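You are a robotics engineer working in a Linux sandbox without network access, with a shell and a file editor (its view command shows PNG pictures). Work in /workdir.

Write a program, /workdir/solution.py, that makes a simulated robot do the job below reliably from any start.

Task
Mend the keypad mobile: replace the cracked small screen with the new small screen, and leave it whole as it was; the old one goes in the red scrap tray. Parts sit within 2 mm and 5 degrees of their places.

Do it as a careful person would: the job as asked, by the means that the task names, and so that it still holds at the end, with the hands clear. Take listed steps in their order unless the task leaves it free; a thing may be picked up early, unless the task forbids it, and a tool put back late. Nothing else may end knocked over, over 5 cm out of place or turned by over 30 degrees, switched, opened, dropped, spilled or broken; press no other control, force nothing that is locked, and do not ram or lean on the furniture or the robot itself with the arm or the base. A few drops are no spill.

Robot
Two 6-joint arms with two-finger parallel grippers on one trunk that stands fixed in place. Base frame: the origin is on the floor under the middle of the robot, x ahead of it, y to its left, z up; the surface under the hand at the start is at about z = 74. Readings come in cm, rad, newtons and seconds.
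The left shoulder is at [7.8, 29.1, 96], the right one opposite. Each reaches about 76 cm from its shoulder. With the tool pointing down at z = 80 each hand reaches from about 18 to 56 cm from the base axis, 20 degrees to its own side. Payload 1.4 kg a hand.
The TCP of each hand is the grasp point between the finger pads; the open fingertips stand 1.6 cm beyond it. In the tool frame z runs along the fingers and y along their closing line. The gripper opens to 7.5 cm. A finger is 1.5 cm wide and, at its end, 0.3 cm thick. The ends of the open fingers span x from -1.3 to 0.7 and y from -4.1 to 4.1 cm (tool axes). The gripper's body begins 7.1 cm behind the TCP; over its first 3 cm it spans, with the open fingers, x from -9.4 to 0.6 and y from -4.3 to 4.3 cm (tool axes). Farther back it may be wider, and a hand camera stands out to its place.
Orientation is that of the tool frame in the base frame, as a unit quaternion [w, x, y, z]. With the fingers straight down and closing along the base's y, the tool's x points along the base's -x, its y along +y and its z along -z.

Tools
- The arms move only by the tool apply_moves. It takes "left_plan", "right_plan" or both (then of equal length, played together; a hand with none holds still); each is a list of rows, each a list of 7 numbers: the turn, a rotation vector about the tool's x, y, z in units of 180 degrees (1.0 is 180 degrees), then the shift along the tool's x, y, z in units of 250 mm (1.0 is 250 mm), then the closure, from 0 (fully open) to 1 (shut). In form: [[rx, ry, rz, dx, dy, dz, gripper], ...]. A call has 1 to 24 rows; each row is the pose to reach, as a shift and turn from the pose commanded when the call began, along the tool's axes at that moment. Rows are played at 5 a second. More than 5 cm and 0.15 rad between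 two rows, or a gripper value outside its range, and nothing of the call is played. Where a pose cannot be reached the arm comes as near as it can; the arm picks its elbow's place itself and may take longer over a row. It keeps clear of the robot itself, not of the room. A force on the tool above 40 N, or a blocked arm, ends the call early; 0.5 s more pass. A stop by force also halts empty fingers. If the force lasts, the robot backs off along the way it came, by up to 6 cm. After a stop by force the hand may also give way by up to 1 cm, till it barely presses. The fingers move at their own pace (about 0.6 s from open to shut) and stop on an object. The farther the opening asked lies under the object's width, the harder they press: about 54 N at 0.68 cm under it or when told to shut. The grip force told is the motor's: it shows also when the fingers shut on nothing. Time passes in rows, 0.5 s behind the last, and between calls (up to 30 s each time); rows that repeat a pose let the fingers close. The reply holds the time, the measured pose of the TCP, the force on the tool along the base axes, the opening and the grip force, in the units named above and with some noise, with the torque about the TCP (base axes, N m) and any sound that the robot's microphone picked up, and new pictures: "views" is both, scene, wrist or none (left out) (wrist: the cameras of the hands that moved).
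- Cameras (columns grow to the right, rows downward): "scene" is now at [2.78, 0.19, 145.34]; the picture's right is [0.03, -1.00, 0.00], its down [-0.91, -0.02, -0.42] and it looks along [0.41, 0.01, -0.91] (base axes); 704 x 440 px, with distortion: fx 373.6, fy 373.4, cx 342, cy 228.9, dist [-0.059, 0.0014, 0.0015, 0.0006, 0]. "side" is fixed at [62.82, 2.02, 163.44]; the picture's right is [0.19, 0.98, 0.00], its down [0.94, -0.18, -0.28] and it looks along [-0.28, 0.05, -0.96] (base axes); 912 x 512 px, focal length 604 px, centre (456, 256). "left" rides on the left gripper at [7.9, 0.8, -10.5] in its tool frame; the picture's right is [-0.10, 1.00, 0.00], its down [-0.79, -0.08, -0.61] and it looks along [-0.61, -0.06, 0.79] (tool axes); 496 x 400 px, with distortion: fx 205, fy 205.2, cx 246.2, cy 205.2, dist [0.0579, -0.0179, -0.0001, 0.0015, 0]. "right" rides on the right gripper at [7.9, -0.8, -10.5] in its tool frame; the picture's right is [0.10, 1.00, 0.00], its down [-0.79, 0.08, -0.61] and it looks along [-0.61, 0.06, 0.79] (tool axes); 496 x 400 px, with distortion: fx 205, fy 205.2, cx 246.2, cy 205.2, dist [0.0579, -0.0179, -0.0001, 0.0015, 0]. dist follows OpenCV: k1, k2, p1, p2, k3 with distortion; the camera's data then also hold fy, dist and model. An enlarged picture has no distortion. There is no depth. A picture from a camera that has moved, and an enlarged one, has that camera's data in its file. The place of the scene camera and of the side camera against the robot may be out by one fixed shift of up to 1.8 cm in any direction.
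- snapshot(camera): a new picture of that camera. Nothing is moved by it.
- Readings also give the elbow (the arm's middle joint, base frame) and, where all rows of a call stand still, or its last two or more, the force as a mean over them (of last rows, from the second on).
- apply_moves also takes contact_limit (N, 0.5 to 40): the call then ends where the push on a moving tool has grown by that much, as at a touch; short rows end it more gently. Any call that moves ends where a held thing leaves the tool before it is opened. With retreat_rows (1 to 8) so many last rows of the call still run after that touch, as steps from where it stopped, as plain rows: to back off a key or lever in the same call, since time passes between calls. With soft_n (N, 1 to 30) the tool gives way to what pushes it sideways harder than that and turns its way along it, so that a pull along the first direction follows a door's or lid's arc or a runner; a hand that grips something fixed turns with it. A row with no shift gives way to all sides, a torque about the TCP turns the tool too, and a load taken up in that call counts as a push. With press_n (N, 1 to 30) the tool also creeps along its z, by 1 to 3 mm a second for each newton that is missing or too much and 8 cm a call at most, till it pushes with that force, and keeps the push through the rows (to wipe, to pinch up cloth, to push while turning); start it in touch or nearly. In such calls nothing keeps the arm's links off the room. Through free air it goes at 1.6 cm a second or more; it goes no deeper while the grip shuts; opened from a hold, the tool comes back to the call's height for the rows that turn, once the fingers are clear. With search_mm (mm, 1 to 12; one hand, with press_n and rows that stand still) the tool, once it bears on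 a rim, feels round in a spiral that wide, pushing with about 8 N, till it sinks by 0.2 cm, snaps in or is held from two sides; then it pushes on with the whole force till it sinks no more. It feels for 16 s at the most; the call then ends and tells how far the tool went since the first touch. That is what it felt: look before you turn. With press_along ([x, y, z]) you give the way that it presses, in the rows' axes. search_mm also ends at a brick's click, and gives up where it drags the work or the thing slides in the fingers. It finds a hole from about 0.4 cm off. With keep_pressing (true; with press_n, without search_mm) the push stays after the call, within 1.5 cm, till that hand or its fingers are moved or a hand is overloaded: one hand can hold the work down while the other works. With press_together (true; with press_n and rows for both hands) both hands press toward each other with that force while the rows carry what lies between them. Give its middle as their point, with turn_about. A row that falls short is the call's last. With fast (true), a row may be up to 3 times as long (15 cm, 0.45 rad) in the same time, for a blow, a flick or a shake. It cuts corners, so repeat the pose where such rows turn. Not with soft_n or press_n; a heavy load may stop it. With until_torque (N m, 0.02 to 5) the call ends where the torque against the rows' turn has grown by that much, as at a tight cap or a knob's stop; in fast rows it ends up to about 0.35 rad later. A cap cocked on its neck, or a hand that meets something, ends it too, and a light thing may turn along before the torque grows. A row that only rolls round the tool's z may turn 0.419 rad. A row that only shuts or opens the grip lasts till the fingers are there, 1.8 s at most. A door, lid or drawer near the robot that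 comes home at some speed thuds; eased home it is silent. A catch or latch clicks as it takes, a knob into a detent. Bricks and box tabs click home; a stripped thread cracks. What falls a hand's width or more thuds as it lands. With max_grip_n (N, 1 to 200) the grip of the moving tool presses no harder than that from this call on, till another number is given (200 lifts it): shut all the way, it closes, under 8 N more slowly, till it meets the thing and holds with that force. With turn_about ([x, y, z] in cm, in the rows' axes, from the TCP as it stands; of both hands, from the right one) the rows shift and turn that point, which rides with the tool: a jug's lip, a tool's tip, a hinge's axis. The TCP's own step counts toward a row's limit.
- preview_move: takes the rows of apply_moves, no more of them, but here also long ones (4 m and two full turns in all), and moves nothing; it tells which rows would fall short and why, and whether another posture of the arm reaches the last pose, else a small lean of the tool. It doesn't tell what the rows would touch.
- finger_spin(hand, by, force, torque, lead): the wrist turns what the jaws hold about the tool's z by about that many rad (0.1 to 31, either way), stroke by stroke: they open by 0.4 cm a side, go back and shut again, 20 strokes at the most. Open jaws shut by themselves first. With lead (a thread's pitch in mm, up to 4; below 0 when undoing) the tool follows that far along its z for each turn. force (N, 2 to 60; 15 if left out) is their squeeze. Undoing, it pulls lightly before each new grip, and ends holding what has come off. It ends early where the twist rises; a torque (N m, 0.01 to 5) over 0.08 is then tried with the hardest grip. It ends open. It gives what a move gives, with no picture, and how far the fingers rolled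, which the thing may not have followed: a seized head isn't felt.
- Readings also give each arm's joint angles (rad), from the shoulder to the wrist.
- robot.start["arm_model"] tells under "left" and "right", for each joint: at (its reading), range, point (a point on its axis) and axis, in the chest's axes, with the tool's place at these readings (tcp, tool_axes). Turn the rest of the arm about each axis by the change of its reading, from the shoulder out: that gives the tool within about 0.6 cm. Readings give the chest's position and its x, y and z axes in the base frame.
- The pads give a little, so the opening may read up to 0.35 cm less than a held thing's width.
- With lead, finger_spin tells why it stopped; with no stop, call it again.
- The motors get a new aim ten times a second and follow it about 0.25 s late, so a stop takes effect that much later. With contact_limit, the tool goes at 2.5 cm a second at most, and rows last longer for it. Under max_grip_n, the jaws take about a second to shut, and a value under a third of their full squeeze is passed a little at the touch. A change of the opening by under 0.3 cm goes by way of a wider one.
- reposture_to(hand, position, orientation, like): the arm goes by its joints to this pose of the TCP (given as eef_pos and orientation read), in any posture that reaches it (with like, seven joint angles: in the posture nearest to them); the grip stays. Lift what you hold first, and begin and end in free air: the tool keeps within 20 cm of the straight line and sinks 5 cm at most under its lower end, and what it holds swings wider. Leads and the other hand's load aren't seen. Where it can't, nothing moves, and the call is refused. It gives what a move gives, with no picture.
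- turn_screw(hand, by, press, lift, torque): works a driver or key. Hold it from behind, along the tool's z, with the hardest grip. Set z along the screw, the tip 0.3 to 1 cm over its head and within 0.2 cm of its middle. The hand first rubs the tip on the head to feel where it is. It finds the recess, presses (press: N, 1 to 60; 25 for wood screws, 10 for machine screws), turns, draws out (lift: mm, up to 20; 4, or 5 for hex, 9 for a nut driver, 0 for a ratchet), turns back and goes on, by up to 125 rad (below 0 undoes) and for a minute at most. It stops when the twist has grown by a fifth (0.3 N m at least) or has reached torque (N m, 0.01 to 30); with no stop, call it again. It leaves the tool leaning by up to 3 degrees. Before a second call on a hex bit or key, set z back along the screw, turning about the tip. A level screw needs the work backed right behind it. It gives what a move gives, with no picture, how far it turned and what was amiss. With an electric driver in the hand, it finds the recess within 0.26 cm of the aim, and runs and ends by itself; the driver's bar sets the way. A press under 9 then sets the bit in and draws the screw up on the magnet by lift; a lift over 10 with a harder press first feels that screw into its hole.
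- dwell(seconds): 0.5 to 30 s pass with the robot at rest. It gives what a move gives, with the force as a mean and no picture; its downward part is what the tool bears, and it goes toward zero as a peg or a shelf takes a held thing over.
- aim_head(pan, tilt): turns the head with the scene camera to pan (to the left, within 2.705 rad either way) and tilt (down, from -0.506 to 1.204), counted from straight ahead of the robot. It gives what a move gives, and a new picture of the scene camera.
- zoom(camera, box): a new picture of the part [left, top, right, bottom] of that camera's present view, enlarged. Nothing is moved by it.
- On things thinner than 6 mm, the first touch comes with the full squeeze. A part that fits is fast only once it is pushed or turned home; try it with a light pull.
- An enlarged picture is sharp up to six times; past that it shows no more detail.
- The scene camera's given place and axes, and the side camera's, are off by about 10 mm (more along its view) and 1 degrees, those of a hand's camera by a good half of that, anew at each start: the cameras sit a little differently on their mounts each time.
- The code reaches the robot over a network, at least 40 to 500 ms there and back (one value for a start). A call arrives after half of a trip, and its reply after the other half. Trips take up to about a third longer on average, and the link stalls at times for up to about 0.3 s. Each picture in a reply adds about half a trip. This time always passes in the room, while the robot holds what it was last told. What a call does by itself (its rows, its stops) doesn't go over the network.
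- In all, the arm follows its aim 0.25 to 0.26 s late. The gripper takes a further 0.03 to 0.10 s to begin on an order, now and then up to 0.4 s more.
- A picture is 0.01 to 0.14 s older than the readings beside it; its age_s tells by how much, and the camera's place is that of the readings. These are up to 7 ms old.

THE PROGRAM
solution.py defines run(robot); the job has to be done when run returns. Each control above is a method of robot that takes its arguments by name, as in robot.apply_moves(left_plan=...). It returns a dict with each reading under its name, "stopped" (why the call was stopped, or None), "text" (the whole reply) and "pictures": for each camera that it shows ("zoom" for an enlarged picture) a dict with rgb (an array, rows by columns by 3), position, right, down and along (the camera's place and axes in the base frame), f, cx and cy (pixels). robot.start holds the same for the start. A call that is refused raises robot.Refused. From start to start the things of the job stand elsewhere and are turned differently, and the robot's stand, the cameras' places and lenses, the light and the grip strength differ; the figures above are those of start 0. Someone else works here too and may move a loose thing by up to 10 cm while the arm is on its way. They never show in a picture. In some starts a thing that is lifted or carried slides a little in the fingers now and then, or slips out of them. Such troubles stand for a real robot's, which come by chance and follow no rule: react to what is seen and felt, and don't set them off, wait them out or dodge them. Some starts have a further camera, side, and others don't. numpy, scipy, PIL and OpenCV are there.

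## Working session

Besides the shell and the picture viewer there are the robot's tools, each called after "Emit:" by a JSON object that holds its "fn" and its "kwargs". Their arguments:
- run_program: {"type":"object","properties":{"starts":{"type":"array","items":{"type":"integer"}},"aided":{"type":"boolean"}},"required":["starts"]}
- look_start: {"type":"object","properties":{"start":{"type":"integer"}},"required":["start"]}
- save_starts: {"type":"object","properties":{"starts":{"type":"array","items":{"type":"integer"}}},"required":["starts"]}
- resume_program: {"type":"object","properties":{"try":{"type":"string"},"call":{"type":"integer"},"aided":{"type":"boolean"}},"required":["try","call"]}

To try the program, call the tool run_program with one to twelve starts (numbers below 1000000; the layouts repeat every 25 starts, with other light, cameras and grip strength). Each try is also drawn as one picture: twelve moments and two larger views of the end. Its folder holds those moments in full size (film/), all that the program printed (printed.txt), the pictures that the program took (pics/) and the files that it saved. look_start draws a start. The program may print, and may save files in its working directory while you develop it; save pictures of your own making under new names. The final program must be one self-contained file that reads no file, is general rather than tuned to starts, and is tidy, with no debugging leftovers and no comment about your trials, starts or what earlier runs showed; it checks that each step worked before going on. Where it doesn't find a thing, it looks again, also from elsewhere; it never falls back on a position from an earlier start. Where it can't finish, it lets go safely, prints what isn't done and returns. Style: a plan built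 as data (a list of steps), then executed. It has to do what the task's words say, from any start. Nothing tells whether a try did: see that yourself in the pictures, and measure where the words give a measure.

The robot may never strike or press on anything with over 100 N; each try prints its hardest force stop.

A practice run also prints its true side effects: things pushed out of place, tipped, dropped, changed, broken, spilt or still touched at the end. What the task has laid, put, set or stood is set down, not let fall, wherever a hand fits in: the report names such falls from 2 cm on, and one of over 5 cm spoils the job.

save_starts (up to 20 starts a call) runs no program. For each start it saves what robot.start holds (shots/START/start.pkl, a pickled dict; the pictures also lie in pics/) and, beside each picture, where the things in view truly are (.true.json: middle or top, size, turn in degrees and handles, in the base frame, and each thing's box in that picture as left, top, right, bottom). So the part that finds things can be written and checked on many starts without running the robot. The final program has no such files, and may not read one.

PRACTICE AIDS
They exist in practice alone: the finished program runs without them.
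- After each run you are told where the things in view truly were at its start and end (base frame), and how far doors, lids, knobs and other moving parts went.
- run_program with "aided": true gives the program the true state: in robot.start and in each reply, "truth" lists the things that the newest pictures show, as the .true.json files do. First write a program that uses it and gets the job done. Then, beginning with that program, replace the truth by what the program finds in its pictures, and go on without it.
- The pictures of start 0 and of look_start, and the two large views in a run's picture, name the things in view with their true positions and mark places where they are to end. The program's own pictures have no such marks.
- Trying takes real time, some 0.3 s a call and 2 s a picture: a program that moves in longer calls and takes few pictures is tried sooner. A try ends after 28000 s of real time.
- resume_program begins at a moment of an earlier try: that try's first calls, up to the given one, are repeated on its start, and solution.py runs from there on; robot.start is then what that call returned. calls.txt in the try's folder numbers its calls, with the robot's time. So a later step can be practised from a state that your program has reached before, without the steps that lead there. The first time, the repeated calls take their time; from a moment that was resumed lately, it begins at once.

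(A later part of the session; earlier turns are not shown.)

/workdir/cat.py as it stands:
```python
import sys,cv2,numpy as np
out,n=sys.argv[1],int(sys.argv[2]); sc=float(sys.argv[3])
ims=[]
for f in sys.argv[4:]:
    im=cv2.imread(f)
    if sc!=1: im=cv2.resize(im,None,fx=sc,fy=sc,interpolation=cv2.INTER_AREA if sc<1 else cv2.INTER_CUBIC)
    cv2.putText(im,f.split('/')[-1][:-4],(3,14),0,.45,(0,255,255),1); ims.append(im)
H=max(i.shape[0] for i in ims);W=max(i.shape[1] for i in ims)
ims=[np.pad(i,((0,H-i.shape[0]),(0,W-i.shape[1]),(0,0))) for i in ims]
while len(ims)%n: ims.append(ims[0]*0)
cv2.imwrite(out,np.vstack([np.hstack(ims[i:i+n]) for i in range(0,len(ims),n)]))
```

```bash
cd /workdir && cat src/e_job.py; cat make.py logdev.py d.py sr.py exp.py
```

```text
# ---------------------------------------------------------------- the job

CARRY = BENCH + 4.2     # the height of a carried part's underside
FOUND = .72             # the share of a thing's edges that has to show


@dataclass
class Grip:
    """A way to take a part by its long sides: which arm, from which end, at what slant."""
    arm: Arm
    flip: float
    pitch: float

    def on(self, part):
        """The tool's pose in the part's frame."""
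        corner = .55 * abs(np.sin(np.radians(self.pitch)))
        return (shift(z=part.tip + corner) @ turn(z=self.flip) @ turn(y=-self.pitch)
                @ shift(z=FINGERTIP) @ DOWN)


def bare_bench(view, holder):
    """A function that tells how far a point of the bench is from anything that isn't bench."""
    half, cell = 160, .25
    middle = pose((*holder[:2, 3], BENCH))
    image, shown = view.from_above(middle, half, cell)
    hue = cv2.GaussianBlur(image / (image.sum(2, keepdims=True) + 1), (0, 0), .8)
    steps = np.arange(-half, half + 1) * cell
    distance = np.hypot(steps[None], steps[:, None])
    ring = hue[shown & (distance > 9) & (distance < 18)][::10]
    usual = ring[(norm(ring[:, None] - ring, axis=2) < .012).sum(1).argmax()]
    bare = shown & (norm(hue - usual, axis=2) < .026)
    bare = cv2.medianBlur(bare.astype(np.uint8), 3)
    room = cv2.distanceTransform(np.pad(bare, 1), cv2.DIST_L2, 5)[1:-1, 1:-1] * cell
    dump('bare', image=image, room=room)

    def clearance(point):
        x, y = np.round((point[:2] - middle[:2, 3]) / cell + half).astype(int).clip(0, 2 * half)
        return room[y, x]
    return clearance


def cracked(view, place):
    """Whether thin bright lines run over the glass of the screen at this place."""
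    image, shown = view.from_above(place @ shift(.2, 0, .45), 33, .04)
    grey = image.mean(2)
    lines = cv2.morphologyEx(grey, cv2.MORPH_TOPHAT, np.ones((7, 7))) > 8 + .15 * grey
    log('   cracks', (lines & shown).mean() * 100)
    return (lines & shown).mean() > .02


class Job:
    def __init__(self, robot):
        self.robot = robot
        self.arms = [Arm(robot, 'left'), Arm(robot, 'right')]
        self.head = self.holder = self.tray = self.clearance = None
        self.places = {}                            # where each part was last seen
        self.untouched = {COVER, CLIP, OLD_SCREEN}  # parts still as they were built in
        self.arm = self.part = self.held = None     # the arm at work, its part, the part's pose

    # ------------------------------------------------------------ looking

    def head_view(self, points):
        return enlarge(self.robot, 'scene', self.head, points, 5)

    def clear_view(self):
        for arm in self.arms:
            arm.park()

    def lookout(self, place):
        """Bring a hand's camera high over a place; None if no hand gets there."""
        for pitch, angle, arm in product((0, -20, 20), (0, 45, -45), self.arms):
            target = at_height(pose(place[:3, 3]), BENCH + 13) @ turn(z=angle) \
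                @ turn(y=-pitch) @ DOWN
            if arm.strain(target) < np.inf:
                self.engage(arm)
                arm.rise()
                arm.jump(target)
                return arm
        return None

    def search(self, name, shape, near, span, hide=(), accept=None):
        """Look for a thing patch by patch, nearest first: with the head, then with a hand."""
        steps = 2 * span * np.arange(-2, 3)
        patches = [pose((*near[:2, 3], BENCH)) @ shift(x, y) for x, y in product(steps, steps)]
        patches = [patch for patch in sorted(patches, key=lambda patch: apart(patch, near))
                   if 14 - span < patch[0, 3] < 66 + span and abs(patch[1, 3]) < 32 + span]
        self.clear_view()
        for by_hand, patch in product((False, True), patches):
            arm = self.lookout(patch) if by_hand else None
            if by_hand and arm is None:
                continue
            look = arm.view if by_hand else self.head_view
            guess, doubts = patch, [(span + 1, 180), (1, 180)]
            for reach, swing in doubts:
                view = look(carried(guess, box(*[2 * (reach + shape.radius)] * 2, 0, 2)))
                for corners in hide:
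                    view.block(corners)
                share, guess = seek(view, shape, guess, reach, swing,
                                    (0, 1) if by_hand else (0,), .3, 3 if by_hand else 1.5)
                log('search', name, 'hand' if by_hand else 'head', share, vec(guess))
                guess = levelled(guess)
                if share < FOUND / 2:
                    break
            if share > FOUND and (accept is None or accept(view, guess)):
                return guess
        raise Trouble(f'the {name} was not found')

    def search_part(self, part):
        hide = [HOLDER.surroundings(self.holder, -2.7)] if COVER in self.untouched else []
        accept = None
        if part.shape is SCREEN:
            def accept(view, place):
                return cracked(view, place) == (part is OLD_SCREEN)
        if part is not OLD_SCREEN and OLD_SCREEN in self.places.keys() - self.untouched:
            hide.append(SCREEN.surroundings(self.places[OLD_SCREEN], .5))
        self.places[part] = self.search(part.name, part.shape,
                                        self.places.get(part, self.holder), 11, hide, accept)

    def survey(self):
        """Find the mobile in its holder, the tray and the new screen."""
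        self.clear_view()
        self.head = View(self.robot.aim_head(pan=0, tilt=1.05)['pictures']['scene'])
        self.holder = at_height(self.search('mobile', HOLDER, shift(42), 26), BENCH)
        self.places = {part: self.holder @ part.seat for part in self.untouched}
        self.tray = self.search('scrap tray', TRAY, self.holder, 22)
        self.search_part(NEW_SCREEN)

    def align(self, view, span=.6):
        """Learn from the holder in a hand's picture where that hand truly is."""
        rough = span > 2
        share, seen = seek(view, HOLDER, self.holder, span, 8 if rough else 2,
                           (-1.2, 0, 1.2) if rough else (0,), 1.5, 6)
        if span > 1:
            share, seen = seek(view, HOLDER, seen, .5, 1.5, height=1)
        log('  align', share, vec(inv(self.holder) @ seen))
        if share < .5:
            raise Trouble("the holder does not show in the hand's picture")
        self.arm.correct(self.holder @ inv(seen))
        view.pose = self.arm.tool @ self.arm.mount

    def holder_view(self, margin=0):
        return self.arm.view(carried(self.holder, box(12.5 + margin, 8.6 + margin, 1, 3)))

    def engage(self, arm):
        """Let one arm work and the other stand aside."""
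        for other in self.arms:
            if other is not arm:
                other.park()
        self.arm = arm

    def calibrate(self, grip):
        """Over the holder, measure where a hand's camera sits and how its readings err."""
        arm = grip.arm
        for back in (0, 3, 6):
            arm.rise()
            arm.jump(arm.above(self.holder @ shift(-back) @ grip.on(COVER)))
            arm.calibrate()
            if arm.calibrated:
                log('  bias', arm.offset, angles(pose(rotation=arm.twist)))
                return self.align(self.holder_view(7), 4)
        raise Trouble("the fingers do not show clearly in the hand's picture")

    def in_seat(self, part, place, within):
        error = inv(self.holder @ part.seat) @ place
        angle = abs(heading(error))
        return (norm(error[:2, 3]) < within and abs(error[2, 3]) < 1.5 * within
                and min(angle, 180 - angle if part is CLIP else 180) < 20 * within)

    def in_tray(self, place):
        return (np.abs((inv(self.tray) @ place)[:2, 3]) < (4.5, 3.3)).all() \
            and place[2, 3] < self.tray[2, 3] + 1.8

    # ------------------------------------------------------------ planning

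    def seat_for(self, part, arm):
        yield 0, self.holder @ part.seat
        if part is CLIP:
            yield 5, self.holder @ part.seat @ turn(z=180)

    def tray_for(self, part, arm):
        """Places in the tray: on the arm's side of it, leaning if the arm is short."""
        outward = self.tray[:2, 3] - arm.chain.points[0, :2]
        outward = np.r_[outward / norm(outward), 0]
        nearer = (-3 * outward @ self.tray[:3, :3]).clip((-1.8, -.7, 0), (1.8, .7, 0))
        middle = carried(self.tray, nearer + (0, 0, .4))
        start = heading(self.places[part])
        for lean, angle in product((0, 8, 15, 22, 28), (0, 20, -20, 40, -40, 70, -70)):
            yield (lean / 2 + abs(angle) / 20,
                   pose(middle + (0, 0, .045 * lean)) @ turn(*np.cross(outward, (0, 0, lean)))
                   @ turn(z=start + angle))

    def bench_for(self, part, arm):
        """Bare places on the bench, the nearest and least turned first."""
        length, width, _ = part.size
        start, spots = levelled(self.places[part]), []
        for x, y, angle in product(range(22, 62), range(-30, 31), (0, 25, -25, 50, -50, 90, -90)):
            middle = np.array([x, y])
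            if self.clearance(middle) > width / 2 + 2.4:
                along = np.radians(heading(start) + angle)
                along = np.array([np.cos(along), np.sin(along)]) * (length - width) / 2
                if min(self.clearance(middle + side * along) for side in (1, -1)) > width / 2 + 1.8:
                    beyond = max(norm(middle) - norm(self.holder[:2, 3]), 0)
                    spots.append((norm(middle - start[:2, 3]) / 3 + abs(angle) / 20 + beyond,
                                  x, y, angle))
        for cost, x, y, angle in sorted(spots)[:1500:5]:
            yield cost, shift(x, y, BENCH) @ turn(z=heading(start) + angle)

    def effort(self, arm, hold, start, end):
        """How awkward it is to carry a part to a place and down; hold is the tool on the part."""
        start, high = (at_height(place, CARRY + 1) @ hold for place in (start, end))
        total = 0
        for target in (end @ hold, high, between(start, high, .33), between(start, high, .67)):
            total = max(total, arm.strain(target))
            if total == np.inf:
                break
        return total

    def best_place(self, arm, hold, start, places, limit=np.inf):
        """The easiest of some (cost, place), if it costs less than a limit."""
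        best = limit, None
        for cost, place in sorted(places, key=lambda option: option[0]):
            if cost >= best[0]:
                break
            cost += self.effort(arm, hold, start, place)
            if cost < best[0]:
                best = cost, place
        return best

    def route(self, part, start, goal):
        """The easiest grip that takes a part from start to one of a goal's places; or None."""
        best = np.inf, None
        for arm in self.arms:
            places = list(goal(part, arm))
            for pitch, flip in product((0, 7, -7, 14, -14, 21, -21, 28), (0, 180)):
                grip = Grip(arm, flip, pitch)
                cost = abs(pitch) / 1.5 + flip / 90 + 3 * (not arm.calibrated)
                if cost < best[0]:
                    cost += self.effort(arm, grip.on(part), start, start)
                if cost < best[0]:
                    more, place = self.best_place(arm, grip.on(part), start, places, best[0] - cost)
                    if place is not None:
                        best = cost + more, grip
        return best[1]

    def relay(self, goal):
        """As a goal: places on the bench from which another grip takes a part to this goal."""
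        def places(part, arm):
            return [(cost, spot) for cost, spot in list(self.bench_for(part, arm))[::10]
                    if self.route(part, spot, goal)]
        return places

    # ------------------------------------------------------------ handling

    def see(self, part, span, swing, rises=(-.15, 0, .15)):
        """Look at a part with the working hand; True if it is about where it was."""
        guess = self.places[part]
        view = self.arm.view(part.shape.surroundings(guess, span + (swing > 30) * 2))
        share, seen = seek(view, part.shape, guess, span, swing, rises)
        if span > 1:
            share, seen = seek(view, part.shape, seen, .4, 4, (-.3, 0, .3))
        log('  see', part.name, share, vec(inv(guess) @ seen))
        found = share > FOUND
        if found and part.shape is SCREEN and span > 4:
            found = cracked(view, seen) == (part is OLD_SCREEN)
        if found:
            self.places[part] = seen
        return found

    def approach(self, part, grip):
        """Bring the hand high over a part and see it; True if it lies as the grip expects."""
        arm, expected = grip.arm, self.places[part]
        arm.rise()
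        arm.jump(arm.above(expected @ grip.on(part)))
        arm.set_gap(part.size[1] + 1.3)
        if part in self.untouched:
            self.align(self.holder_view(3), 1.8)
            return True
        self.places[part] = levelled(expected)
        if not (self.see(part, 3, 12, (-.8, 0, .8)) or self.see(part, 12, 180, (-.8, .8))):
            self.search_part(part)
            return False
        return (apart(self.places[part], expected) < 2.5
                and abs(heading(inv(expected) @ self.places[part])) < 8)

    def take(self, part, grip):
        """Lower the open fingers round a part, grip it and lift it."""
        arm, hold, width = grip.arm, grip.on(part), part.size[1]
        seated = self.in_seat(part, self.places[part], .45)
        if seated:
            flipped = abs(heading(inv(self.holder) @ self.places[part])) > 90
            self.places[part] = self.holder @ part.seat @ turn(z=180 * flipped)
        arm.move(raised(self.places[part], 2.6) @ hold, pace=2)
        for height in (part.size[2] + .5, 0):
            if seated:
                self.align(self.holder_view(), 1)
            elif not self.see(part, 1, 5):
                raise Trouble(f'the {part.name} is no longer under the hand')
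            arm.settle(raised(self.places[part], height) @ hold, .15 if height else .06)
        for _ in range(3):
            arm.set_gap(0, 6, max_grip_n=part.squeeze)
            spare = arm.read('opening') - width
            log('  shut', spare, vec(inv(self.places[part] @ hold) @ arm.tool))
            if -.35 < spare < .12:
                break
            arm.set_gap(width + 1.3)
            if not seated:
                raise Trouble(f'the fingers missed the {part.name}')
            hold = raised(hold, .08 * np.sign(spare))
            arm.settle(self.places[part] @ hold, .06)
        else:
            raise Trouble(f'the fingers get no hold of the {part.name}')
        self.part, self.held = part, inv(arm.tool) @ self.places[part]
        self.untouched.discard(part)
        arm.move(raised(arm.aim, 2.2), pace=.3)
        self.check_hold()

    def holding(self):
        return self.part is not None and abs(self.arm.read('opening') - self.part.size[1]) < .45

    def check_hold(self, view=None):
        """See how the part lies in the fingers."""
        part, arm = self.part, self.arm
        if not self.holding():
            raise Trouble(f'the {part.name} has left the fingers')
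        guess = arm.tool @ self.held
        view = view or arm.view(part.shape.surroundings(guess, 1))
        share, seen = seek(view, part.shape, guess, .3, 2, (-.12, 0, .12), .3)
        if share < .85:
            tries = [seek(view, part.shape, guess @ turn(y=slant), 1.2, 5, (-.3, 0, .3), .5, 6)
                     for slant in (0, -8, 8)]
            share, seen = max([(share + .05, seen), *tries], key=lambda result: result[0])
        log('  held', part.name, share, vec(inv(guess) @ seen))
        if share < .6:
            raise Trouble(f'the {part.name} does not lie right in the fingers')
        self.held = inv(arm.tool) @ seen
        view.block(carried(seen, part.corners))

    def carry(self, goal):
        """Carry the held part low over the bench to the best of a goal's places."""
        arm, hold = self.arm, inv(self.held)
        here = arm.aim @ self.held
        _, place = self.best_place(arm, hold, here, goal(self.part, arm))
        if place is None:
            raise Trouble(f'there is no place in reach for the {self.part.name}')
        log('  carry', vec(place))
        arm.move(at_height(here, CARRY + .2) @ hold, at_height(place, CARRY) @ hold, pace=1.2)
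        return place

    def let_go(self):
        """Open the fingers where the part rests, and draw the hand up."""
        arm, part = self.arm, self.part
        self.places[part] = arm.tool @ self.held
        arm.set_gap(part.size[1] + .9, 4)
        self.part = None
        arm.move(raised(arm.aim, 1.5), pace=.4)
        arm.move(raised(arm.aim, 2.5), pace=1.5)

    def set_down(self, place):
        """Lower the held part till it bears on something, and let go."""
        arm, target = self.arm, place @ inv(self.held)
        arm.move(raised(target, 1.8), pace=.6)
        heights = [arm.tool[2, 3]]
        for height in np.arange(1.5, -3, -.3):
            arm.move(raised(target, height))
            heights.append(arm.tool[2, 3])
            if len(heights) > 2 and heights[-3] - heights[-1] < .2:
                log('  touch', height, np.array(heights) - target[2, 3], arm.read('force'))
                arm.move(raised(target, height + .4))
                self.let_go()
                return
        raise Trouble(f'the {self.part.name} finds nothing to rest on')

    def put_on_bench(self, goal):
        part = self.part
        place = self.carry(goal)
        self.check_hold()
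        self.set_down(place)
        self.places[part] = levelled(self.places[part])
        if not self.see(part, 1.5, 8, (-.4, 0, .4)):
            raise Trouble(f'the {part.name} does not lie where it was put')

    def see_tray(self):
        """Look for the tray with the working hand; gives how far it was from its last place."""
        for span, swing in ((2.5, 8), (12, 90)):
            view = self.arm.view(TRAY.surroundings(self.tray, span))
            if self.part:
                view.block(carried(self.arm.tool @ self.held, self.part.corners))
            share, seen = seek(view, TRAY, self.tray, span, swing, (-.6, .6), .6, 2)
            log('  tray', share, vec(inv(self.tray) @ seen))
            if share > .6:
                before, self.tray = self.tray, levelled(seen)
                return apart(before, self.tray)
        self.tray = None
        raise Trouble("the scrap tray does not show in the hand's picture")

    def put_in_tray(self, goal):
        part = self.part
        self.carry(goal)
        for _ in range(4):
            moved = self.see_tray()
            place = self.carry(goal)
            if moved < 1.5:
                break
        self.check_hold()
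        self.set_down(place)
        self.see_tray()
        self.places[part] = at_height(levelled(self.places[part]), self.tray[2, 3] + .4)
        if not self.see(part, 2, 15, (-.4, 0, .4)):
            self.search_part(part)
        if not self.in_tray(self.places[part]):
            raise Trouble(f'the {part.name} is not in the tray')

    def push_home(self, seat):
        """Ease the held part down into its seat; True once it is there."""
        arm, part = self.arm, self.part
        arm.heard = ''
        for depth in (.35, .9, 1.6) if part.clicks else (.1, .45):
            arm.ease(raised(seat, -depth) @ inv(self.held))
            error = inv(seat) @ arm.tool @ self.held
            log('  pushed', depth, vec(error))
            if part.clicks and any(sound in arm.heard for sound in ('snap', 'click')):
                return True
            if not part.clicks and error[2, 3] < .1 and norm(error[:2, 3]) < .18:
                return True
        return False

    def put_in_seat(self, goal):
        arm, part = self.arm, self.part
        seat = self.carry(goal)
        for attempt in range(4):
            view = arm.view(np.r_[carried(self.holder, box(12.5, 8.6, 1, 3)),
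                                  part.shape.surroundings(arm.tool @ self.held, .6)])
            self.check_hold(view)
            self.align(view, 1.8)
            arm.settle(raised(seat, .9) @ inv(self.held), .2)
            view = self.holder_view()
            view.block(carried(arm.tool @ self.held, part.corners))
            self.align(view)
            arm.settle(raised(seat, .6) @ inv(self.held))
            if self.push_home(seat):
                break
            arm.move(raised(seat, 2.2) @ inv(self.held), pace=.4)
        else:
            raise Trouble(f'the {part.name} does not go home')
        arm.move(raised(seat, -.1) @ inv(self.held))
        self.let_go()
        view = self.holder_view()
        self.align(view)
        share, seen = seek(view, part.shape, seat, .4, 4, (0,), .05, 1)
        log('  seated', share, vec(inv(seat) @ seen))
        if share < FOUND or not self.in_seat(part, seen, .2):
            raise Trouble(f'the {part.name} does not sit right')
        self.places[part] = seen

    def bring(self, part, where):
        """Take a part from wherever it is to the 'bench', the 'tray' or its 'seat'."""
        goal, put = {'bench': (self.bench_for, self.put_on_bench),
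                     'tray': (self.tray_for, self.put_in_tray),
                     'seat': (self.seat_for, self.put_in_seat)}[where]
        self.clear_view()
        self.clearance = bare_bench(self.head_view(carried(shift(42, 0, BENCH), box(52, 72, 0, 0))),
                                    self.holder)
        if self.tray is None:
            self.tray = self.search('scrap tray', TRAY, self.holder, 22)
        for _ in range(8):
            way, action = goal, put
            grip = self.route(part, self.places[part], way)
            if grip is None:
                way, action = self.relay(goal), self.put_on_bench
                grip = self.route(part, self.places[part], way)
            if grip is None:
                raise Trouble(f'the {part.name} or its place is out of reach')
            log('grip', part.name, grip.arm.side, grip.flip, grip.pitch, way is goal)
            self.engage(grip.arm)
            if not grip.arm.calibrated:
                self.calibrate(grip)
            elif self.approach(part, grip):
                self.take(part, grip)
                action(way)
                if way is goal:
                    return
        raise Trouble(f'the {part.name} does not stay put')

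    def recover(self):
        """After trouble: lay a held part on the bench, open the hand and draw it up."""
        arm, part = self.arm, self.part
        if arm is None:
            return
        if self.holding():
            arm.move(raised(arm.aim, max(CARRY - (arm.aim @ self.held)[2, 3], 0)), pace=.5)
            self.set_down(self.carry(self.bench_for))
        elif part is not None:
            self.places[part] = at_height(levelled(arm.tool @ self.held), BENCH + .8)
            self.part = None
        arm.rise()
        arm.set_gap(OPEN)


PLAN = [
    ('find the mobile, the tray and the new screen', Job.survey, ()),
    ('take off the front cover', Job.bring, (COVER, 'bench')),
    ('take off the screen clip', Job.bring, (CLIP, 'bench')),
    ('put the cracked screen in the scrap tray', Job.bring, (OLD_SCREEN, 'tray')),
    ('put in the new screen', Job.bring, (NEW_SCREEN, 'seat')),
    ('click on the screen clip', Job.bring, (CLIP, 'seat')),
    ('click on the front cover', Job.bring, (COVER, 'seat')),
]


def attempt(job, action, arguments, tries):
    """Do one step, starting it over after trouble; True once it has worked."""
    for _ in range(tries):
        try:
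            action(job, *arguments)
            return True
        except (Trouble, job.robot.Refused) as trouble:
            print('Trouble:', trouble)
            log('TROUBLE', trouble)
            if action is not Job.recover:
                attempt(job, Job.recover, (), 3)
    return False


def run(robot):
    job = Job(robot)
    for done, (name, action, arguments) in enumerate(PLAN):
        log('====', name)
        if not attempt(job, action, arguments, 6):
            print('Not done:', '; '.join(step[0] for step in PLAN[done:]))
            break
    attempt(job, Job.clear_view, (), 2)
import glob,re,sys
s=''.join(open(f).read() for f in sorted(glob.glob('/workdir/src/[a-e]_*.py')))
mode=sys.argv[1] if len(sys.argv)>1 else 'dev'
if mode=='final':
    s=''.join(l for l in s.splitlines(True) if '#DEV' not in l and not re.match(r'\s*(log|dump)\(',l))
    s=re.sub(r'\bseek\(','locate(',s)
else:
    s+=open('/workdir/logdev.py').read()
    for extra in sys.argv[2:]: s+=open(extra).read()
open('/workdir/solution.py','w').write(s); compile(s,'s','exec')
import pickle as _pk, time as _tm
np.set_printoptions(precision=2,suppress=True,linewidth=200)
_LOG=[]; _N=[0]
def vec(T): return np.r_[T[:3,3],angles(T)]
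def log(*a):
    if not _LOG: _LOG.append(open('log.txt','w'))
    print(' '.join(' '.join(str(round(float(x),2) if isinstance(x,(float,np.floating)) else x).split()) for x in a),file=_LOG[0],flush=True)
def dump(name,**k):
    _N[0]+=1; _pk.dump(k,open(f'{_N[0]:03d}_{name}.pkl','wb'))
def seek(view,shape,guess,*a,**k):
    t=_tm.process_time(); r=locate(view,shape,guess,*a,**k)
    name=[n for n,v in globals().items() if v is shape][0]
    dump(name,jpg=cv2.imencode('.png',view.rgb.astype('u1'))[1],f=view.focal,c=view.centre,pose=view.pose,blocked=cv2.imencode('.png',view.blocked)[1],guess=guess,a=a,k=k,r=r,t=_tm.process_time()-t); _LOG and _LOG[0].write(f'#{_N[0]} '); return r
# development helpers
import json,glob,pickle,sys,time
for _f in sorted(glob.glob('/workdir/src/[a-e]_*.py')): exec(compile(open(_f).read(),_f,'exec'))
np.set_printoptions(precision=3,suppress=True,linewidth=170)
def load(f):
    f=f.replace('.png','').replace('.json','')
    p=json.load(open(f+'.json')); p['rgb']=cv2.imread(f+'.png')[...,::-1].copy(); return p
def vec(T): return np.r_[T[:3,3],angles(T)]
def draw(v,k=1.5):
    im=cv2.resize(v.rgb[...,::-1].astype('u1'),None,fx=k,fy=k,interpolation=cv2.INTER_CUBIC); f=v.last
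    for u,vis,us,ag in zip(f['pixels'],f['visible'],f['usable'],f['agree']):
        if vis and abs(u).max()<3000: cv2.circle(im,tuple(int(x) for x in((u+.5)*k-.5)*16),20,(0,255,0) if ag else (0,0,255) if us else (255,255,0),-1,cv2.LINE_AA,4)
    return im
def sheet(ims,n,out='v/a.png'):
    H=max(i.shape[0] for i in ims);W=max(i.shape[1] for i in ims)
    ims=[np.pad(i,((0,H-i.shape[0]),(0,W-i.shape[1]),(0,0))) for i in ims]
    while len(ims)%n: ims.append(ims[0]*0)
    cv2.imwrite(out,np.vstack([np.hstack(ims[i:i+n]) for i in range(0,len(ims),n)]))
def log(*a): print(*a)
def rec(f):
    d=pickle.load(open(f,'rb')); v=View.__new__(View); v.rgb=cv2.imdecode(d['jpg'],1).astype('f4'); v.focal=d['f']; v.centre=d['c']; v.pose=d['pose']; v.blocked=cv2.imdecode(d['blocked'],0)
    return v,globals()[f.split('/')[-1][4:-4]],d
def pk(run,n): return glob.glob(f'/workdir/runs/{run}*/{n:03d}_*.pkl')[0]
def showrec(f,k=1.,redo=False):
    v,sh,d=rec(f); r=locate(v,sh,d['guess'],*d['a'],**d['k']) if redo else d['r']
    q,T=fit(v,sh,r[1],(.05,),.01,.01); im=draw(v,k); cv2.putText(im,f.split('/')[-2][4:]+' '+f.split('/')[-1][:-4]+f' {r[0]:.2f}',(3,14),0,.5,(0,255,255),1); return im
exec(open('/workdir/d.py').read())
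n,k=int(sys.argv[1]),float(sys.argv[2])
sheet([showrec(pk(a.split(':')[0],int(i)),k) for a in sys.argv[3:] for i in a.split(':')[1].split(',')],n)
def run(robot):
    job=Job(robot); job.survey()
    job.clearance=bare_bench(job.head_view(carried(shift(42,0,BENCH),box(52,72,0,0))),job.holder)
    for part,goal in((COVER,job.bench_for),(CLIP,job.bench_for),(OLD_SCREEN,job.tray_for),(NEW_SCREEN,job.seat_for)):
        t=_tm.time(); g=job.route(part,job.places[part],goal)
        log(part.name,g and (g.arm.side,g.flip,g.pitch,vec(job.best_place(g.arm,g.on(part),job.places[part],goal(part,g.arm))[1]).round(1).tolist()),_tm.time()-t)
```

View /workdir/start0/pics/000_side.png

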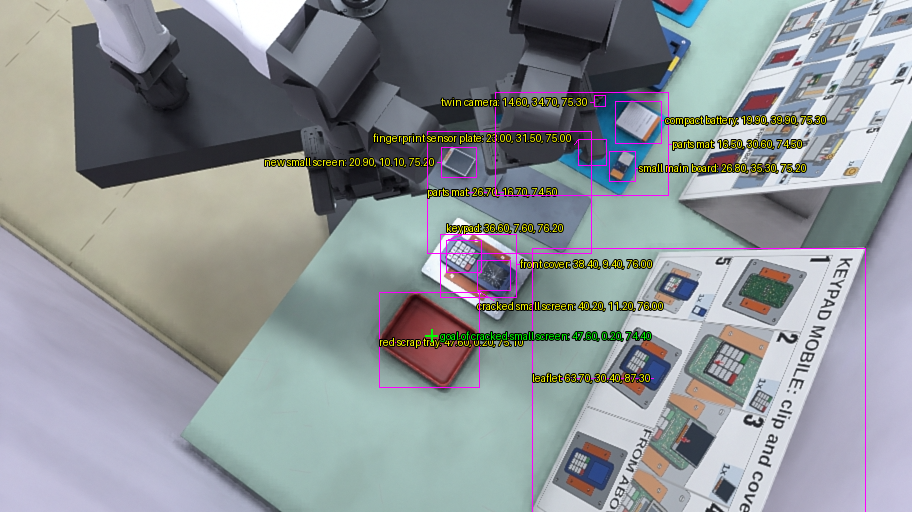

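```bash
cd /workdir && ls runs runs/013_start0 runs/013_start0/pics; cat runs/013_start0/log.txt runs/013_start7/log.txt; cat shots/0/pics/*scene*.true.json | head -c 3000; ls shots | tr '\n' ' '; ls shots/0 shots/0/pics
```

```text
runs:
003_start14
004_start0
005_start0
006_start14
006_start21
006_start7
006_start8
007_start0
008_start0
009_start0
010_start0
011_start0
012_start0
013_start0
013_start7

runs/013_start0:
001_HOLDER.pkl
002_HOLDER.pkl
003_TRAY.pkl
004_TRAY.pkl
005_SCREEN.pkl
006_SCREEN.pkl
007_SCREEN.pkl
008_SCREEN.pkl
009_SCREEN.pkl
010_SCREEN.pkl
011_SCREEN.pkl
012_SCREEN.pkl
013_SCREEN.pkl
014_SCREEN.pkl
015_SCREEN.pkl
016_SCREEN.pkl
017_SCREEN.pkl
018_SCREEN.pkl
019_SCREEN.pkl
020_SCREEN.pkl
021_SCREEN.pkl
022_SCREEN.pkl
023_SCREEN.pkl
024_SCREEN.pkl
025_SCREEN.pkl
026_SCREEN.pkl
calls.txt
film
film.png
log.txt
pics
printed.txt
solution.py

runs/013_start0/pics:
000_left.json
000_left.png
000_right.json
000_right.png
000_scene.json
000_scene.png
000_side.json
000_side.png
003_scene.json
003_scene.png
004_zoom.json
004_zoom.png
005_zoom.json
005_zoom.png
006_zoom.json
006_zoom.png
008_zoom.json
008_zoom.png
009_zoom.json
009_zoom.png
010_zoom.json
010_zoom.png
011_zoom.json
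011_zoom.png
013_zoom.json
013_zoom.png
014_zoom.json
014_zoom.png
015_zoom.json
015_zoom.png
016_zoom.json
016_zoom.png
018_zoom.json
018_zoom.png
019_zoom.json
019_zoom.png
020_zoom.json
020_zoom.png
021_zoom.json
021_zoom.png
023_zoom.json
023_zoom.png
024_zoom.json
024_zoom.png
025_zoom.json
025_zoom.png
028_zoom.json
028_zoom.png
032_zoom.json
032_zoom.png
033_zoom.json
033_zoom.png
037_zoom.json
037_zoom.png
040_zoom.json
040_zoom.png
041_zoom.json
041_zoom.png
045_zoom.json
045_zoom.png
046_zoom.json
046_zoom.png
search mobile head 0.89 [39.32 10.41 74.24 -0.61 -0.99 44.48]
#2 search mobile head 0.91 [39.05 10.31 74.69 -0.53 -0.63 44.54]
#3 search scrap tray head 0.96 [ 49.15 1.06 73.66 -1.06 0.63 -135.24]
#4 search scrap tray head 0.93 [ 49.22 1.02 73.43 0.5 0.67 -135.21]
#5 search new screen head 0.25 [33.15 9.2 73.97 -0.09 0.34 44.64]
#6 search new screen head 0.72 [21.79 11.45 73.8 -0.07 0.78 48.41]
#7 search new screen head 0.72 [21.84 11.48 73.54 0.37 0.23 48.51]
#8 search new screen head 0.31 [ 31.42 -16.54 73.99 -0.01 0.07 -135.51]
#9 search new screen head 0.24 [ 27.87 37.65 73.96 -0.03 0.45 132.92]
#10 search new screen head 0.26 [73.01 18.01 74. 0.12 -0.4 43.6 ]
#11 search new screen head 0.19 [ 28.62 -13.68 74. -0.03 -0.01 -135.25]
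#12 search new screen head 0.37 [ 22.27 41.81 74.01 0.09 0.09 -136.99]
#13 search new screen head 0.37 [ 22.24 41.81 74.07 0.35 0.47 -137.38]
#14 search new screen head 0.2 [49.06 -4.28 74. -0.03 0.02 42.3 ]
#15 search new screen head 0.16 [ 52.33 39.93 73.99 -0.45 0.31 -58.08]
#16 search new screen head 0.02 [ 45.54 -25.08 73.99 0.01 -0. 44.66]
#17 search new screen head 0.11 [ 5.58 -41.57 74.01 -0.05 0.09 65.4 ]
#18 search new screen head 0.26 [ 54.42 -34.08 73.99 0.03 -0.03 44.58]
#19 search new screen hand 0.33 [ 32.88 8.98 73.99 -0.07 0.26 -133.35]
#20 search new screen hand 0.37 [ 43.52 -0.54 73.98 0.02 0.05 -46.5 ]
#21 search new screen hand 0.2 [ 43.51 -0.47 73.97 -0.24 0.41 -45.49]
#22 search new screen hand 0.27 [ 51.02 36.07 73.98 -0.54 0.08 -58.41]
#23 search new screen hand 0.37 [ 62.51 39.63 74.05 1.74 0.05 -155.4 ]
#24 search new screen hand 0.16 [ 61.29 38.5 75.05 -0.49 0.08 -151.03]
#25 search new screen hand 0.36 [ 29.7 -38.99 74.97 0.37 0.48 134.33]
#26 search new screen hand 0.25 [ 29.75 -38.65 75.95 0.49 -0.11 134.83]
search mobile head 0.73 [51.34 -5.87 74.15 -0.23 -0.36 0.43]
#2 search mobile head 0.85 [50.98 -5.88 74.6 -0.22 -0.7 0.36]
#3 search scrap tray head 0.61 [ 51.86 -19.13 73.79 2.82 0.69 179.71]
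#4 search scrap tray head 0.93 [ 52.1 -19.31 73.33 -0.45 0.54 0.05]
#5 search new screen head 0.32 [ 46.59 -2.42 73.97 0.99 -0.02 178.63]
#6 search new screen head 0.17 [36.73 6.3 74.01 -0.04 -0.11 6.17]
#7 search new screen head 0.28 [ 57.27 -22.24 74.01 0.02 0.05 90.31]
#8 search new screen head 0.25 [62.09 21.53 74.02 -0.51 -0.57 93. ]
#9 search new screen head 0.35 [ 77.4 -13.19 73.91 0.79 0.65 160.67]
#10 search new screen head 0.19 [ 26.71 -28.19 74. -0.03 0.03 -89.17]
#11 search new screen head 0.78 [36.62 6.95 74.06 0.02 0.75 5.57]
#12 search new screen head 0.52 [36.62 6.92 74.04 -0.04 1.05 5.72]
#13 search new screen head 0.23 [ 73.41 -29.23 73.98 -0.2 0.34 -15.61]
#14 search new screen head 0.24 [62.09 21.52 74.02 -0.21 -0.47 93.07]
#15 search new screen head 0.0 [ -5.02 -17.88 74. -0. -0. -180. ]
#16 search new screen head 0.41 [ 61.39 30.65 74. 0.04 0.39 178.06]
#17 search new screen head 0.39 [ 61.41 30.56 74. -0.44 0.42 178.54]
#18 search new screen head 0.07 [ 7.89 -39.11 73.99 -0.01 0.02 -108.22]
#19 search new screen head 0.0 [ -5.02 4.12 74. -0. -0. -180. ]
#20 search new screen head 0.13 [ 39.43 29.59 74.02 -0.06 0.21 179.64]
#21 search new screen head 0.42 [ 61.23 30.54 74.08 -3.18 0.53 177.98]
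#22 search new screen head 0.39 [ 61.34 30.53 74.08 -0.34 0.44 178.55]
#23 search new screen head 0.1 [ 7.82 41.61 74. -0.02 0.04 -69.9 ]
#24 search new screen hand 0.33 [ 46.27 -4.9 75. 0.41 0. -88.33]
#25 search new screen hand 0.45 [33.11 3.79 75.02 0.44 0.25 1.98]
#26 search new screen hand 0.14 [32.59 3.47 75.85 -0.72 -1.22 1.91]
#27 search new screen hand 0.32 [ 44.73 -21.07 73.98 -0.02 0.03 2.76]
#28 search new screen hand 0.48 [59.61 21.94 73.96 0.08 0.87 85.44]
#29 search new screen hand 0.3 [59.66 22.11 73.84 -0.73 -0.79 86.33]
#30 search new screen hand 0.32 [ 25.59 -31.31 74.01 -0.04 0.3 92.37]
#31 search new screen hand 0.69 [33.9 7.9 74.09 1.12 -0.01 3.1 ]
#32 search new screen hand 1.0 [33.96 7.87 74.11 2.11 1.05 2.42]
cracks 0.0
front cover ('right', 0, 14, [37.0, -6.0, 74.0, 0.0, 0.0, 0.4]) 3.09
screen clip ('right', 0, 14, [40.0, -6.0, 74.0, 0.0, 0.0, 0.4]) 3.21
cracked screen ('right', 0, 14, [50.3, -20.0, 73.7, 0.0, 0.0, 0.4]) 0.48
new screen ('right', 0, 14, [53.6, -5.9, 75.8, 0.0, 0.0, 0.4]) 0.53
{"time_s": 0.0, "things": [{"name": "keypad", "centre": [36.6, 7.6, 76.2], "size": [3.8, 4.4, 0.8], "yaw": -45.0, "tilt": 0, "foot_top_z": [75.8, 76.6], "box": [293, 202, 319, 225]}, {"name": "new small screen", "centre": [20.9, 10.1, 75.2], "size": [3.4, 4.4, 0.4], "yaw": -41.0, "tilt": 0, "foot_top_z": [75.0, 75.4], "box": [273, 276, 302, 301]}, {"name": "front cover", "centre": [38.4, 9.4, 76.0], "size": [4.8, 11.2, 0.9], "yaw": -45.0, "tilt": 0, "foot_top_z": [75.6, 76.5], "box": [273, 182, 324, 231]}, {"name": "cracked small screen", "centre": [40.2, 11.2, 76.0], "size": [3.4, 4.4, 0.4], "yaw": -45.0, "tilt": 0, "foot_top_z": [75.8, 76.2], "box": [279, 187, 301, 207]}, {"name": "scrap", "top": [47.6, 0.2, 74.4], "size": [8.9, 11.4], "yaw": -45.0}, {"name":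 "parts mat", "centre": [26.7, 16.7, 74.5], "size": [10.4, 25.0, 1.0], "yaw": -41.0, "tilt": 0, "foot_top_z": [74.0, 75.0], "box": [200, 208, 319, 302]}, {"name": "charging port board", "centre": [19.3, 27.8, 75.2], "size": [2.5, 1.8, 0.4], "yaw": -48.0, "tilt": 0, "foot_top_z": [75.0, 75.4], "box": [187, 287, 202, 297]}, {"name": "earpiece", "centre": [15.6, 24.1, 75.2], "size": [1.1, 1.3, 0.5], "yaw": -42.0, "tilt": 0, "foot_top_z": [75.0, 75.5]}, {"name": "fingerprint sensor plate", "centre": [23.0, 31.5, 75.0], "size": [5.1, 2.2, 0.5], "yaw": -47.0, "tilt": 0, "foot_top_z": [74.8, 75.3], "box": [166, 264, 194, 288]}, {"name": "red scrap tray", "centre": [47.6, 0.2, 75.1], "size": [9.5, 12.0, 2.2], "yaw": -45.0, "tilt": 0, "foot_top_z": [74.0, 76.2], "box": [312, 161, 359, 201]}, {"name": "small main board", "centre": [26.8, 35.3, 75.2], "size": [4.8, 2.2, 0.4], "yaw": -43.0, "tilt": 0, "foot_top_z": [75.0, 75.4], "box": [153, 244, 178, 268]}, {"name": "parts mat", "centre": [16.5, 30.6, 74.5], "size": [16.4, 26.0, 1.0], "yaw": -45.0, "tilt": 0, "foot_top_z": [74.0, 75.0], "box": [110, 238, 228, 298]}, {"name": "twin camera", "centre": [14.6, 34.7, 75.3], "size": [2.4, 1.3, 0.7], "yaw": -49.0, "tilt": 0, "foot_top_z": [75.0, 75.7]}, {"name": "compact battery", "centre": [19.9, 39.9, 75.3], "size": [5.1, 5.6, 0.6], "yaw": -47.0, "tilt": 0, "foot_top_z": [75.0, 75.6], "box": [115, 270, 152, 295]}, {"name": "leaflet", "centre": [63.7, 30.4, 87.3], "size": [42.0, 19.3, 26.5], "yaw": -41.0, "tilt": 0, "foot_top_z": [74.0, 100.5], "box": [90, -17, 300, 194]}]}0 1 10 11 12 13 14 15 16 17 18 19 2 20 21 22 23 24 3 4 5 6 7 8 9 shots/0:
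pics
start.pkl

shots/0/pics:
000_left.json
000_left.png
000_left.true.json
000_right.json
000_right.png
000_right.true.json
000_scene.json
000_scene.png
000_scene.true.json
000_side.json
000_side.png
000_side.true.json
```

```bash
cd /workdir && python3 sr.py 2 1.0 013_start0:6,7 013_start7:11,12 && python3 -c "
import cv2; print(cv2.imread('/workdir/v/a.png').shape)"
```

```text
(884, 1408, 3)
```

View /workdir/v/a.png

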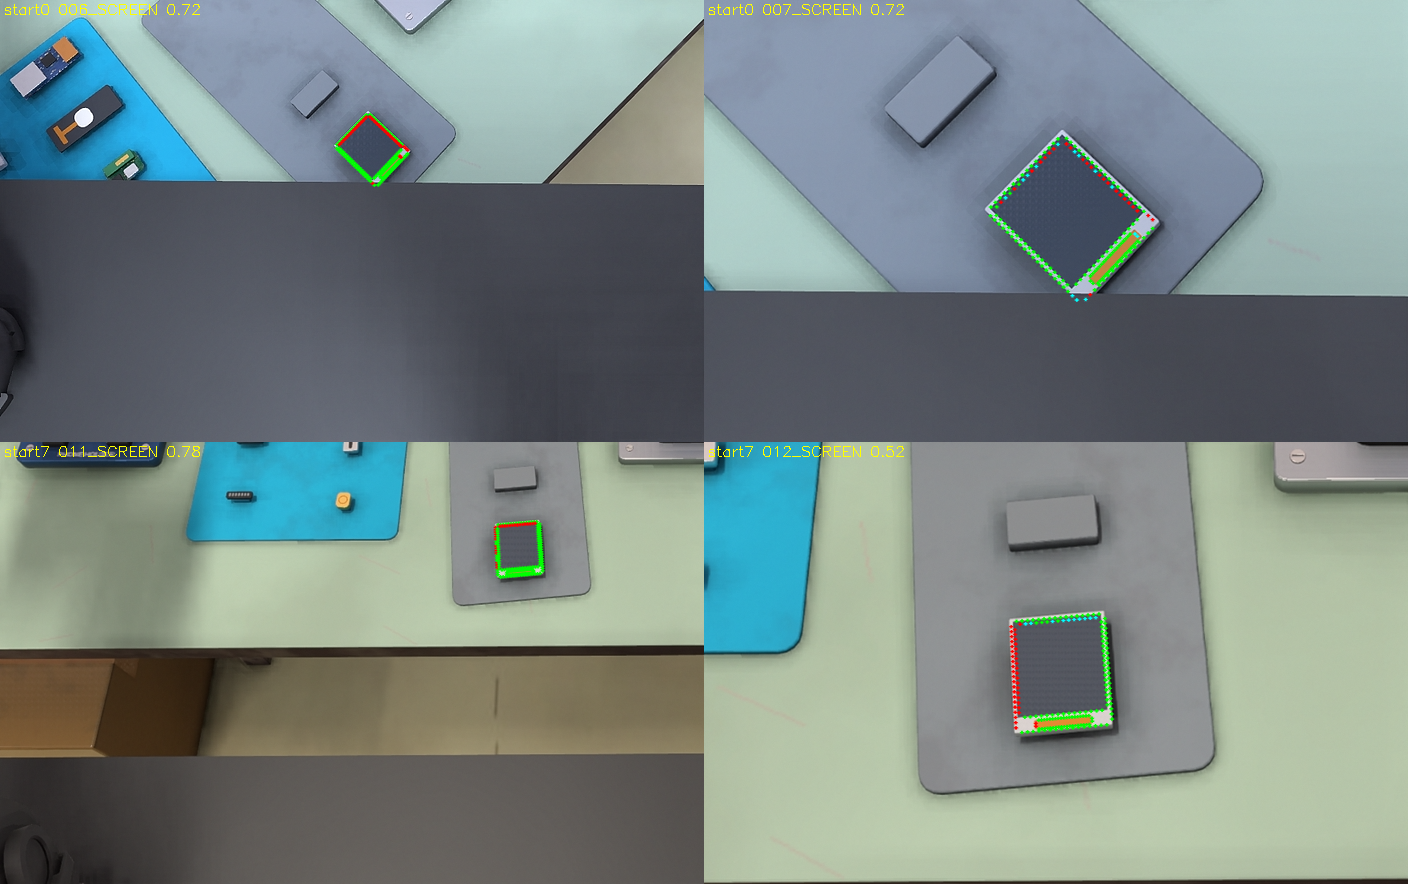

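```bash
cd /workdir && ls runs/*/*SCREEN*.pkl | wc -l; ls runs/011_start0 runs/012_start0 runs/010_start0 | head -80; cat runs/011_start0/calls.txt | head -30
```

```text
50
runs/010_start0:
calls.txt
film
film.png
pics
printed.txt
solution.py

runs/011_start0:
calls.txt
film
film.png
log.txt
pics
printed.txt
solution.py

runs/012_start0:
calls.txt
film
film.png
log.txt
printed.txt
solution.py
1 1.6 s reposture_to
2 2.8 s reposture_to
3 3.1 s zoom
4 4.8 s apply_moves
5 5.0 s zoom
6 6.2 s apply_moves
7 6.4 s zoom
8 7.8 s apply_moves
9 8.0 s zoom
10 9.5 s apply_moves
11 9.7 s zoom
12 12.5 s apply_moves
13 14.5 s apply_moves
14 16.2 s apply_moves
15 18.9 s apply_moves
16 20.6 s apply_moves
17 21.7 s apply_moves
18 21.9 s zoom
19 23.3 s reposture_to
20 24.5 s dwell
21 24.6 s zoom
22 25.8 s reposture_to
23 26.0 s zoom
24 27.8 s apply_moves
25 32.6 s apply_moves
26 32.7 s zoom
27 33.9 s apply_moves
28 38.7 s apply_moves
29 38.8 s zoom
30 40.0 s apply_moves
```

```bash
cd /workdir && ls runs/011_start0/pics/*.png | tr '\n' ' ' | sed 's#runs/011_start0/pics/##g'; python3 cat.py v/a.png 8 0.4 $(ls runs/011_start0/pics/*zoom.png | head -48) runs/013_start7/pics/$(ls runs/013_start7/pics | grep zoom.png | tail -1)
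```

```text
140_zoom.png 141_zoom.png 144_zoom.png 147_zoom.png 149_zoom.png 152_zoom.png 154_zoom.png 157_zoom.png 159_zoom.png 162_zoom.png 164_zoom.png 166_zoom.png 169_zoom.png 171_zoom.png 175_zoom.png 177_zoom.png 179_zoom.png 182_zoom.png 184_zoom.png 186_zoom.png 189_zoom.png 191_zoom.png 193_zoom.png 197_zoom.png 199_zoom.png 202_zoom.png 204_zoom.png 207_zoom.png 210_zoom.png 212_zoom.png 214_zoom.png 218_zoom.png 220_zoom.png 222_zoom.png 225_zoom.png 229_zoom.png 231_zoom.png 233_zoom.png 235_zoom.png 240_zoom.png 242_zoom.png 244_zoom.png 247_zoom.png 249_zoom.png 251_zoom.png 253_zoom.png 258_zoom.png 261_zoom.png 263_zoom.png 265_zoom.png 268_zoom.png 272_zoom.png 274_zoom.png 276_zoom.png 279_zoom.png 281_zoom.png 283_zoom.png 285_zoom.png 288_zoom.png 292_zoom.png 
```

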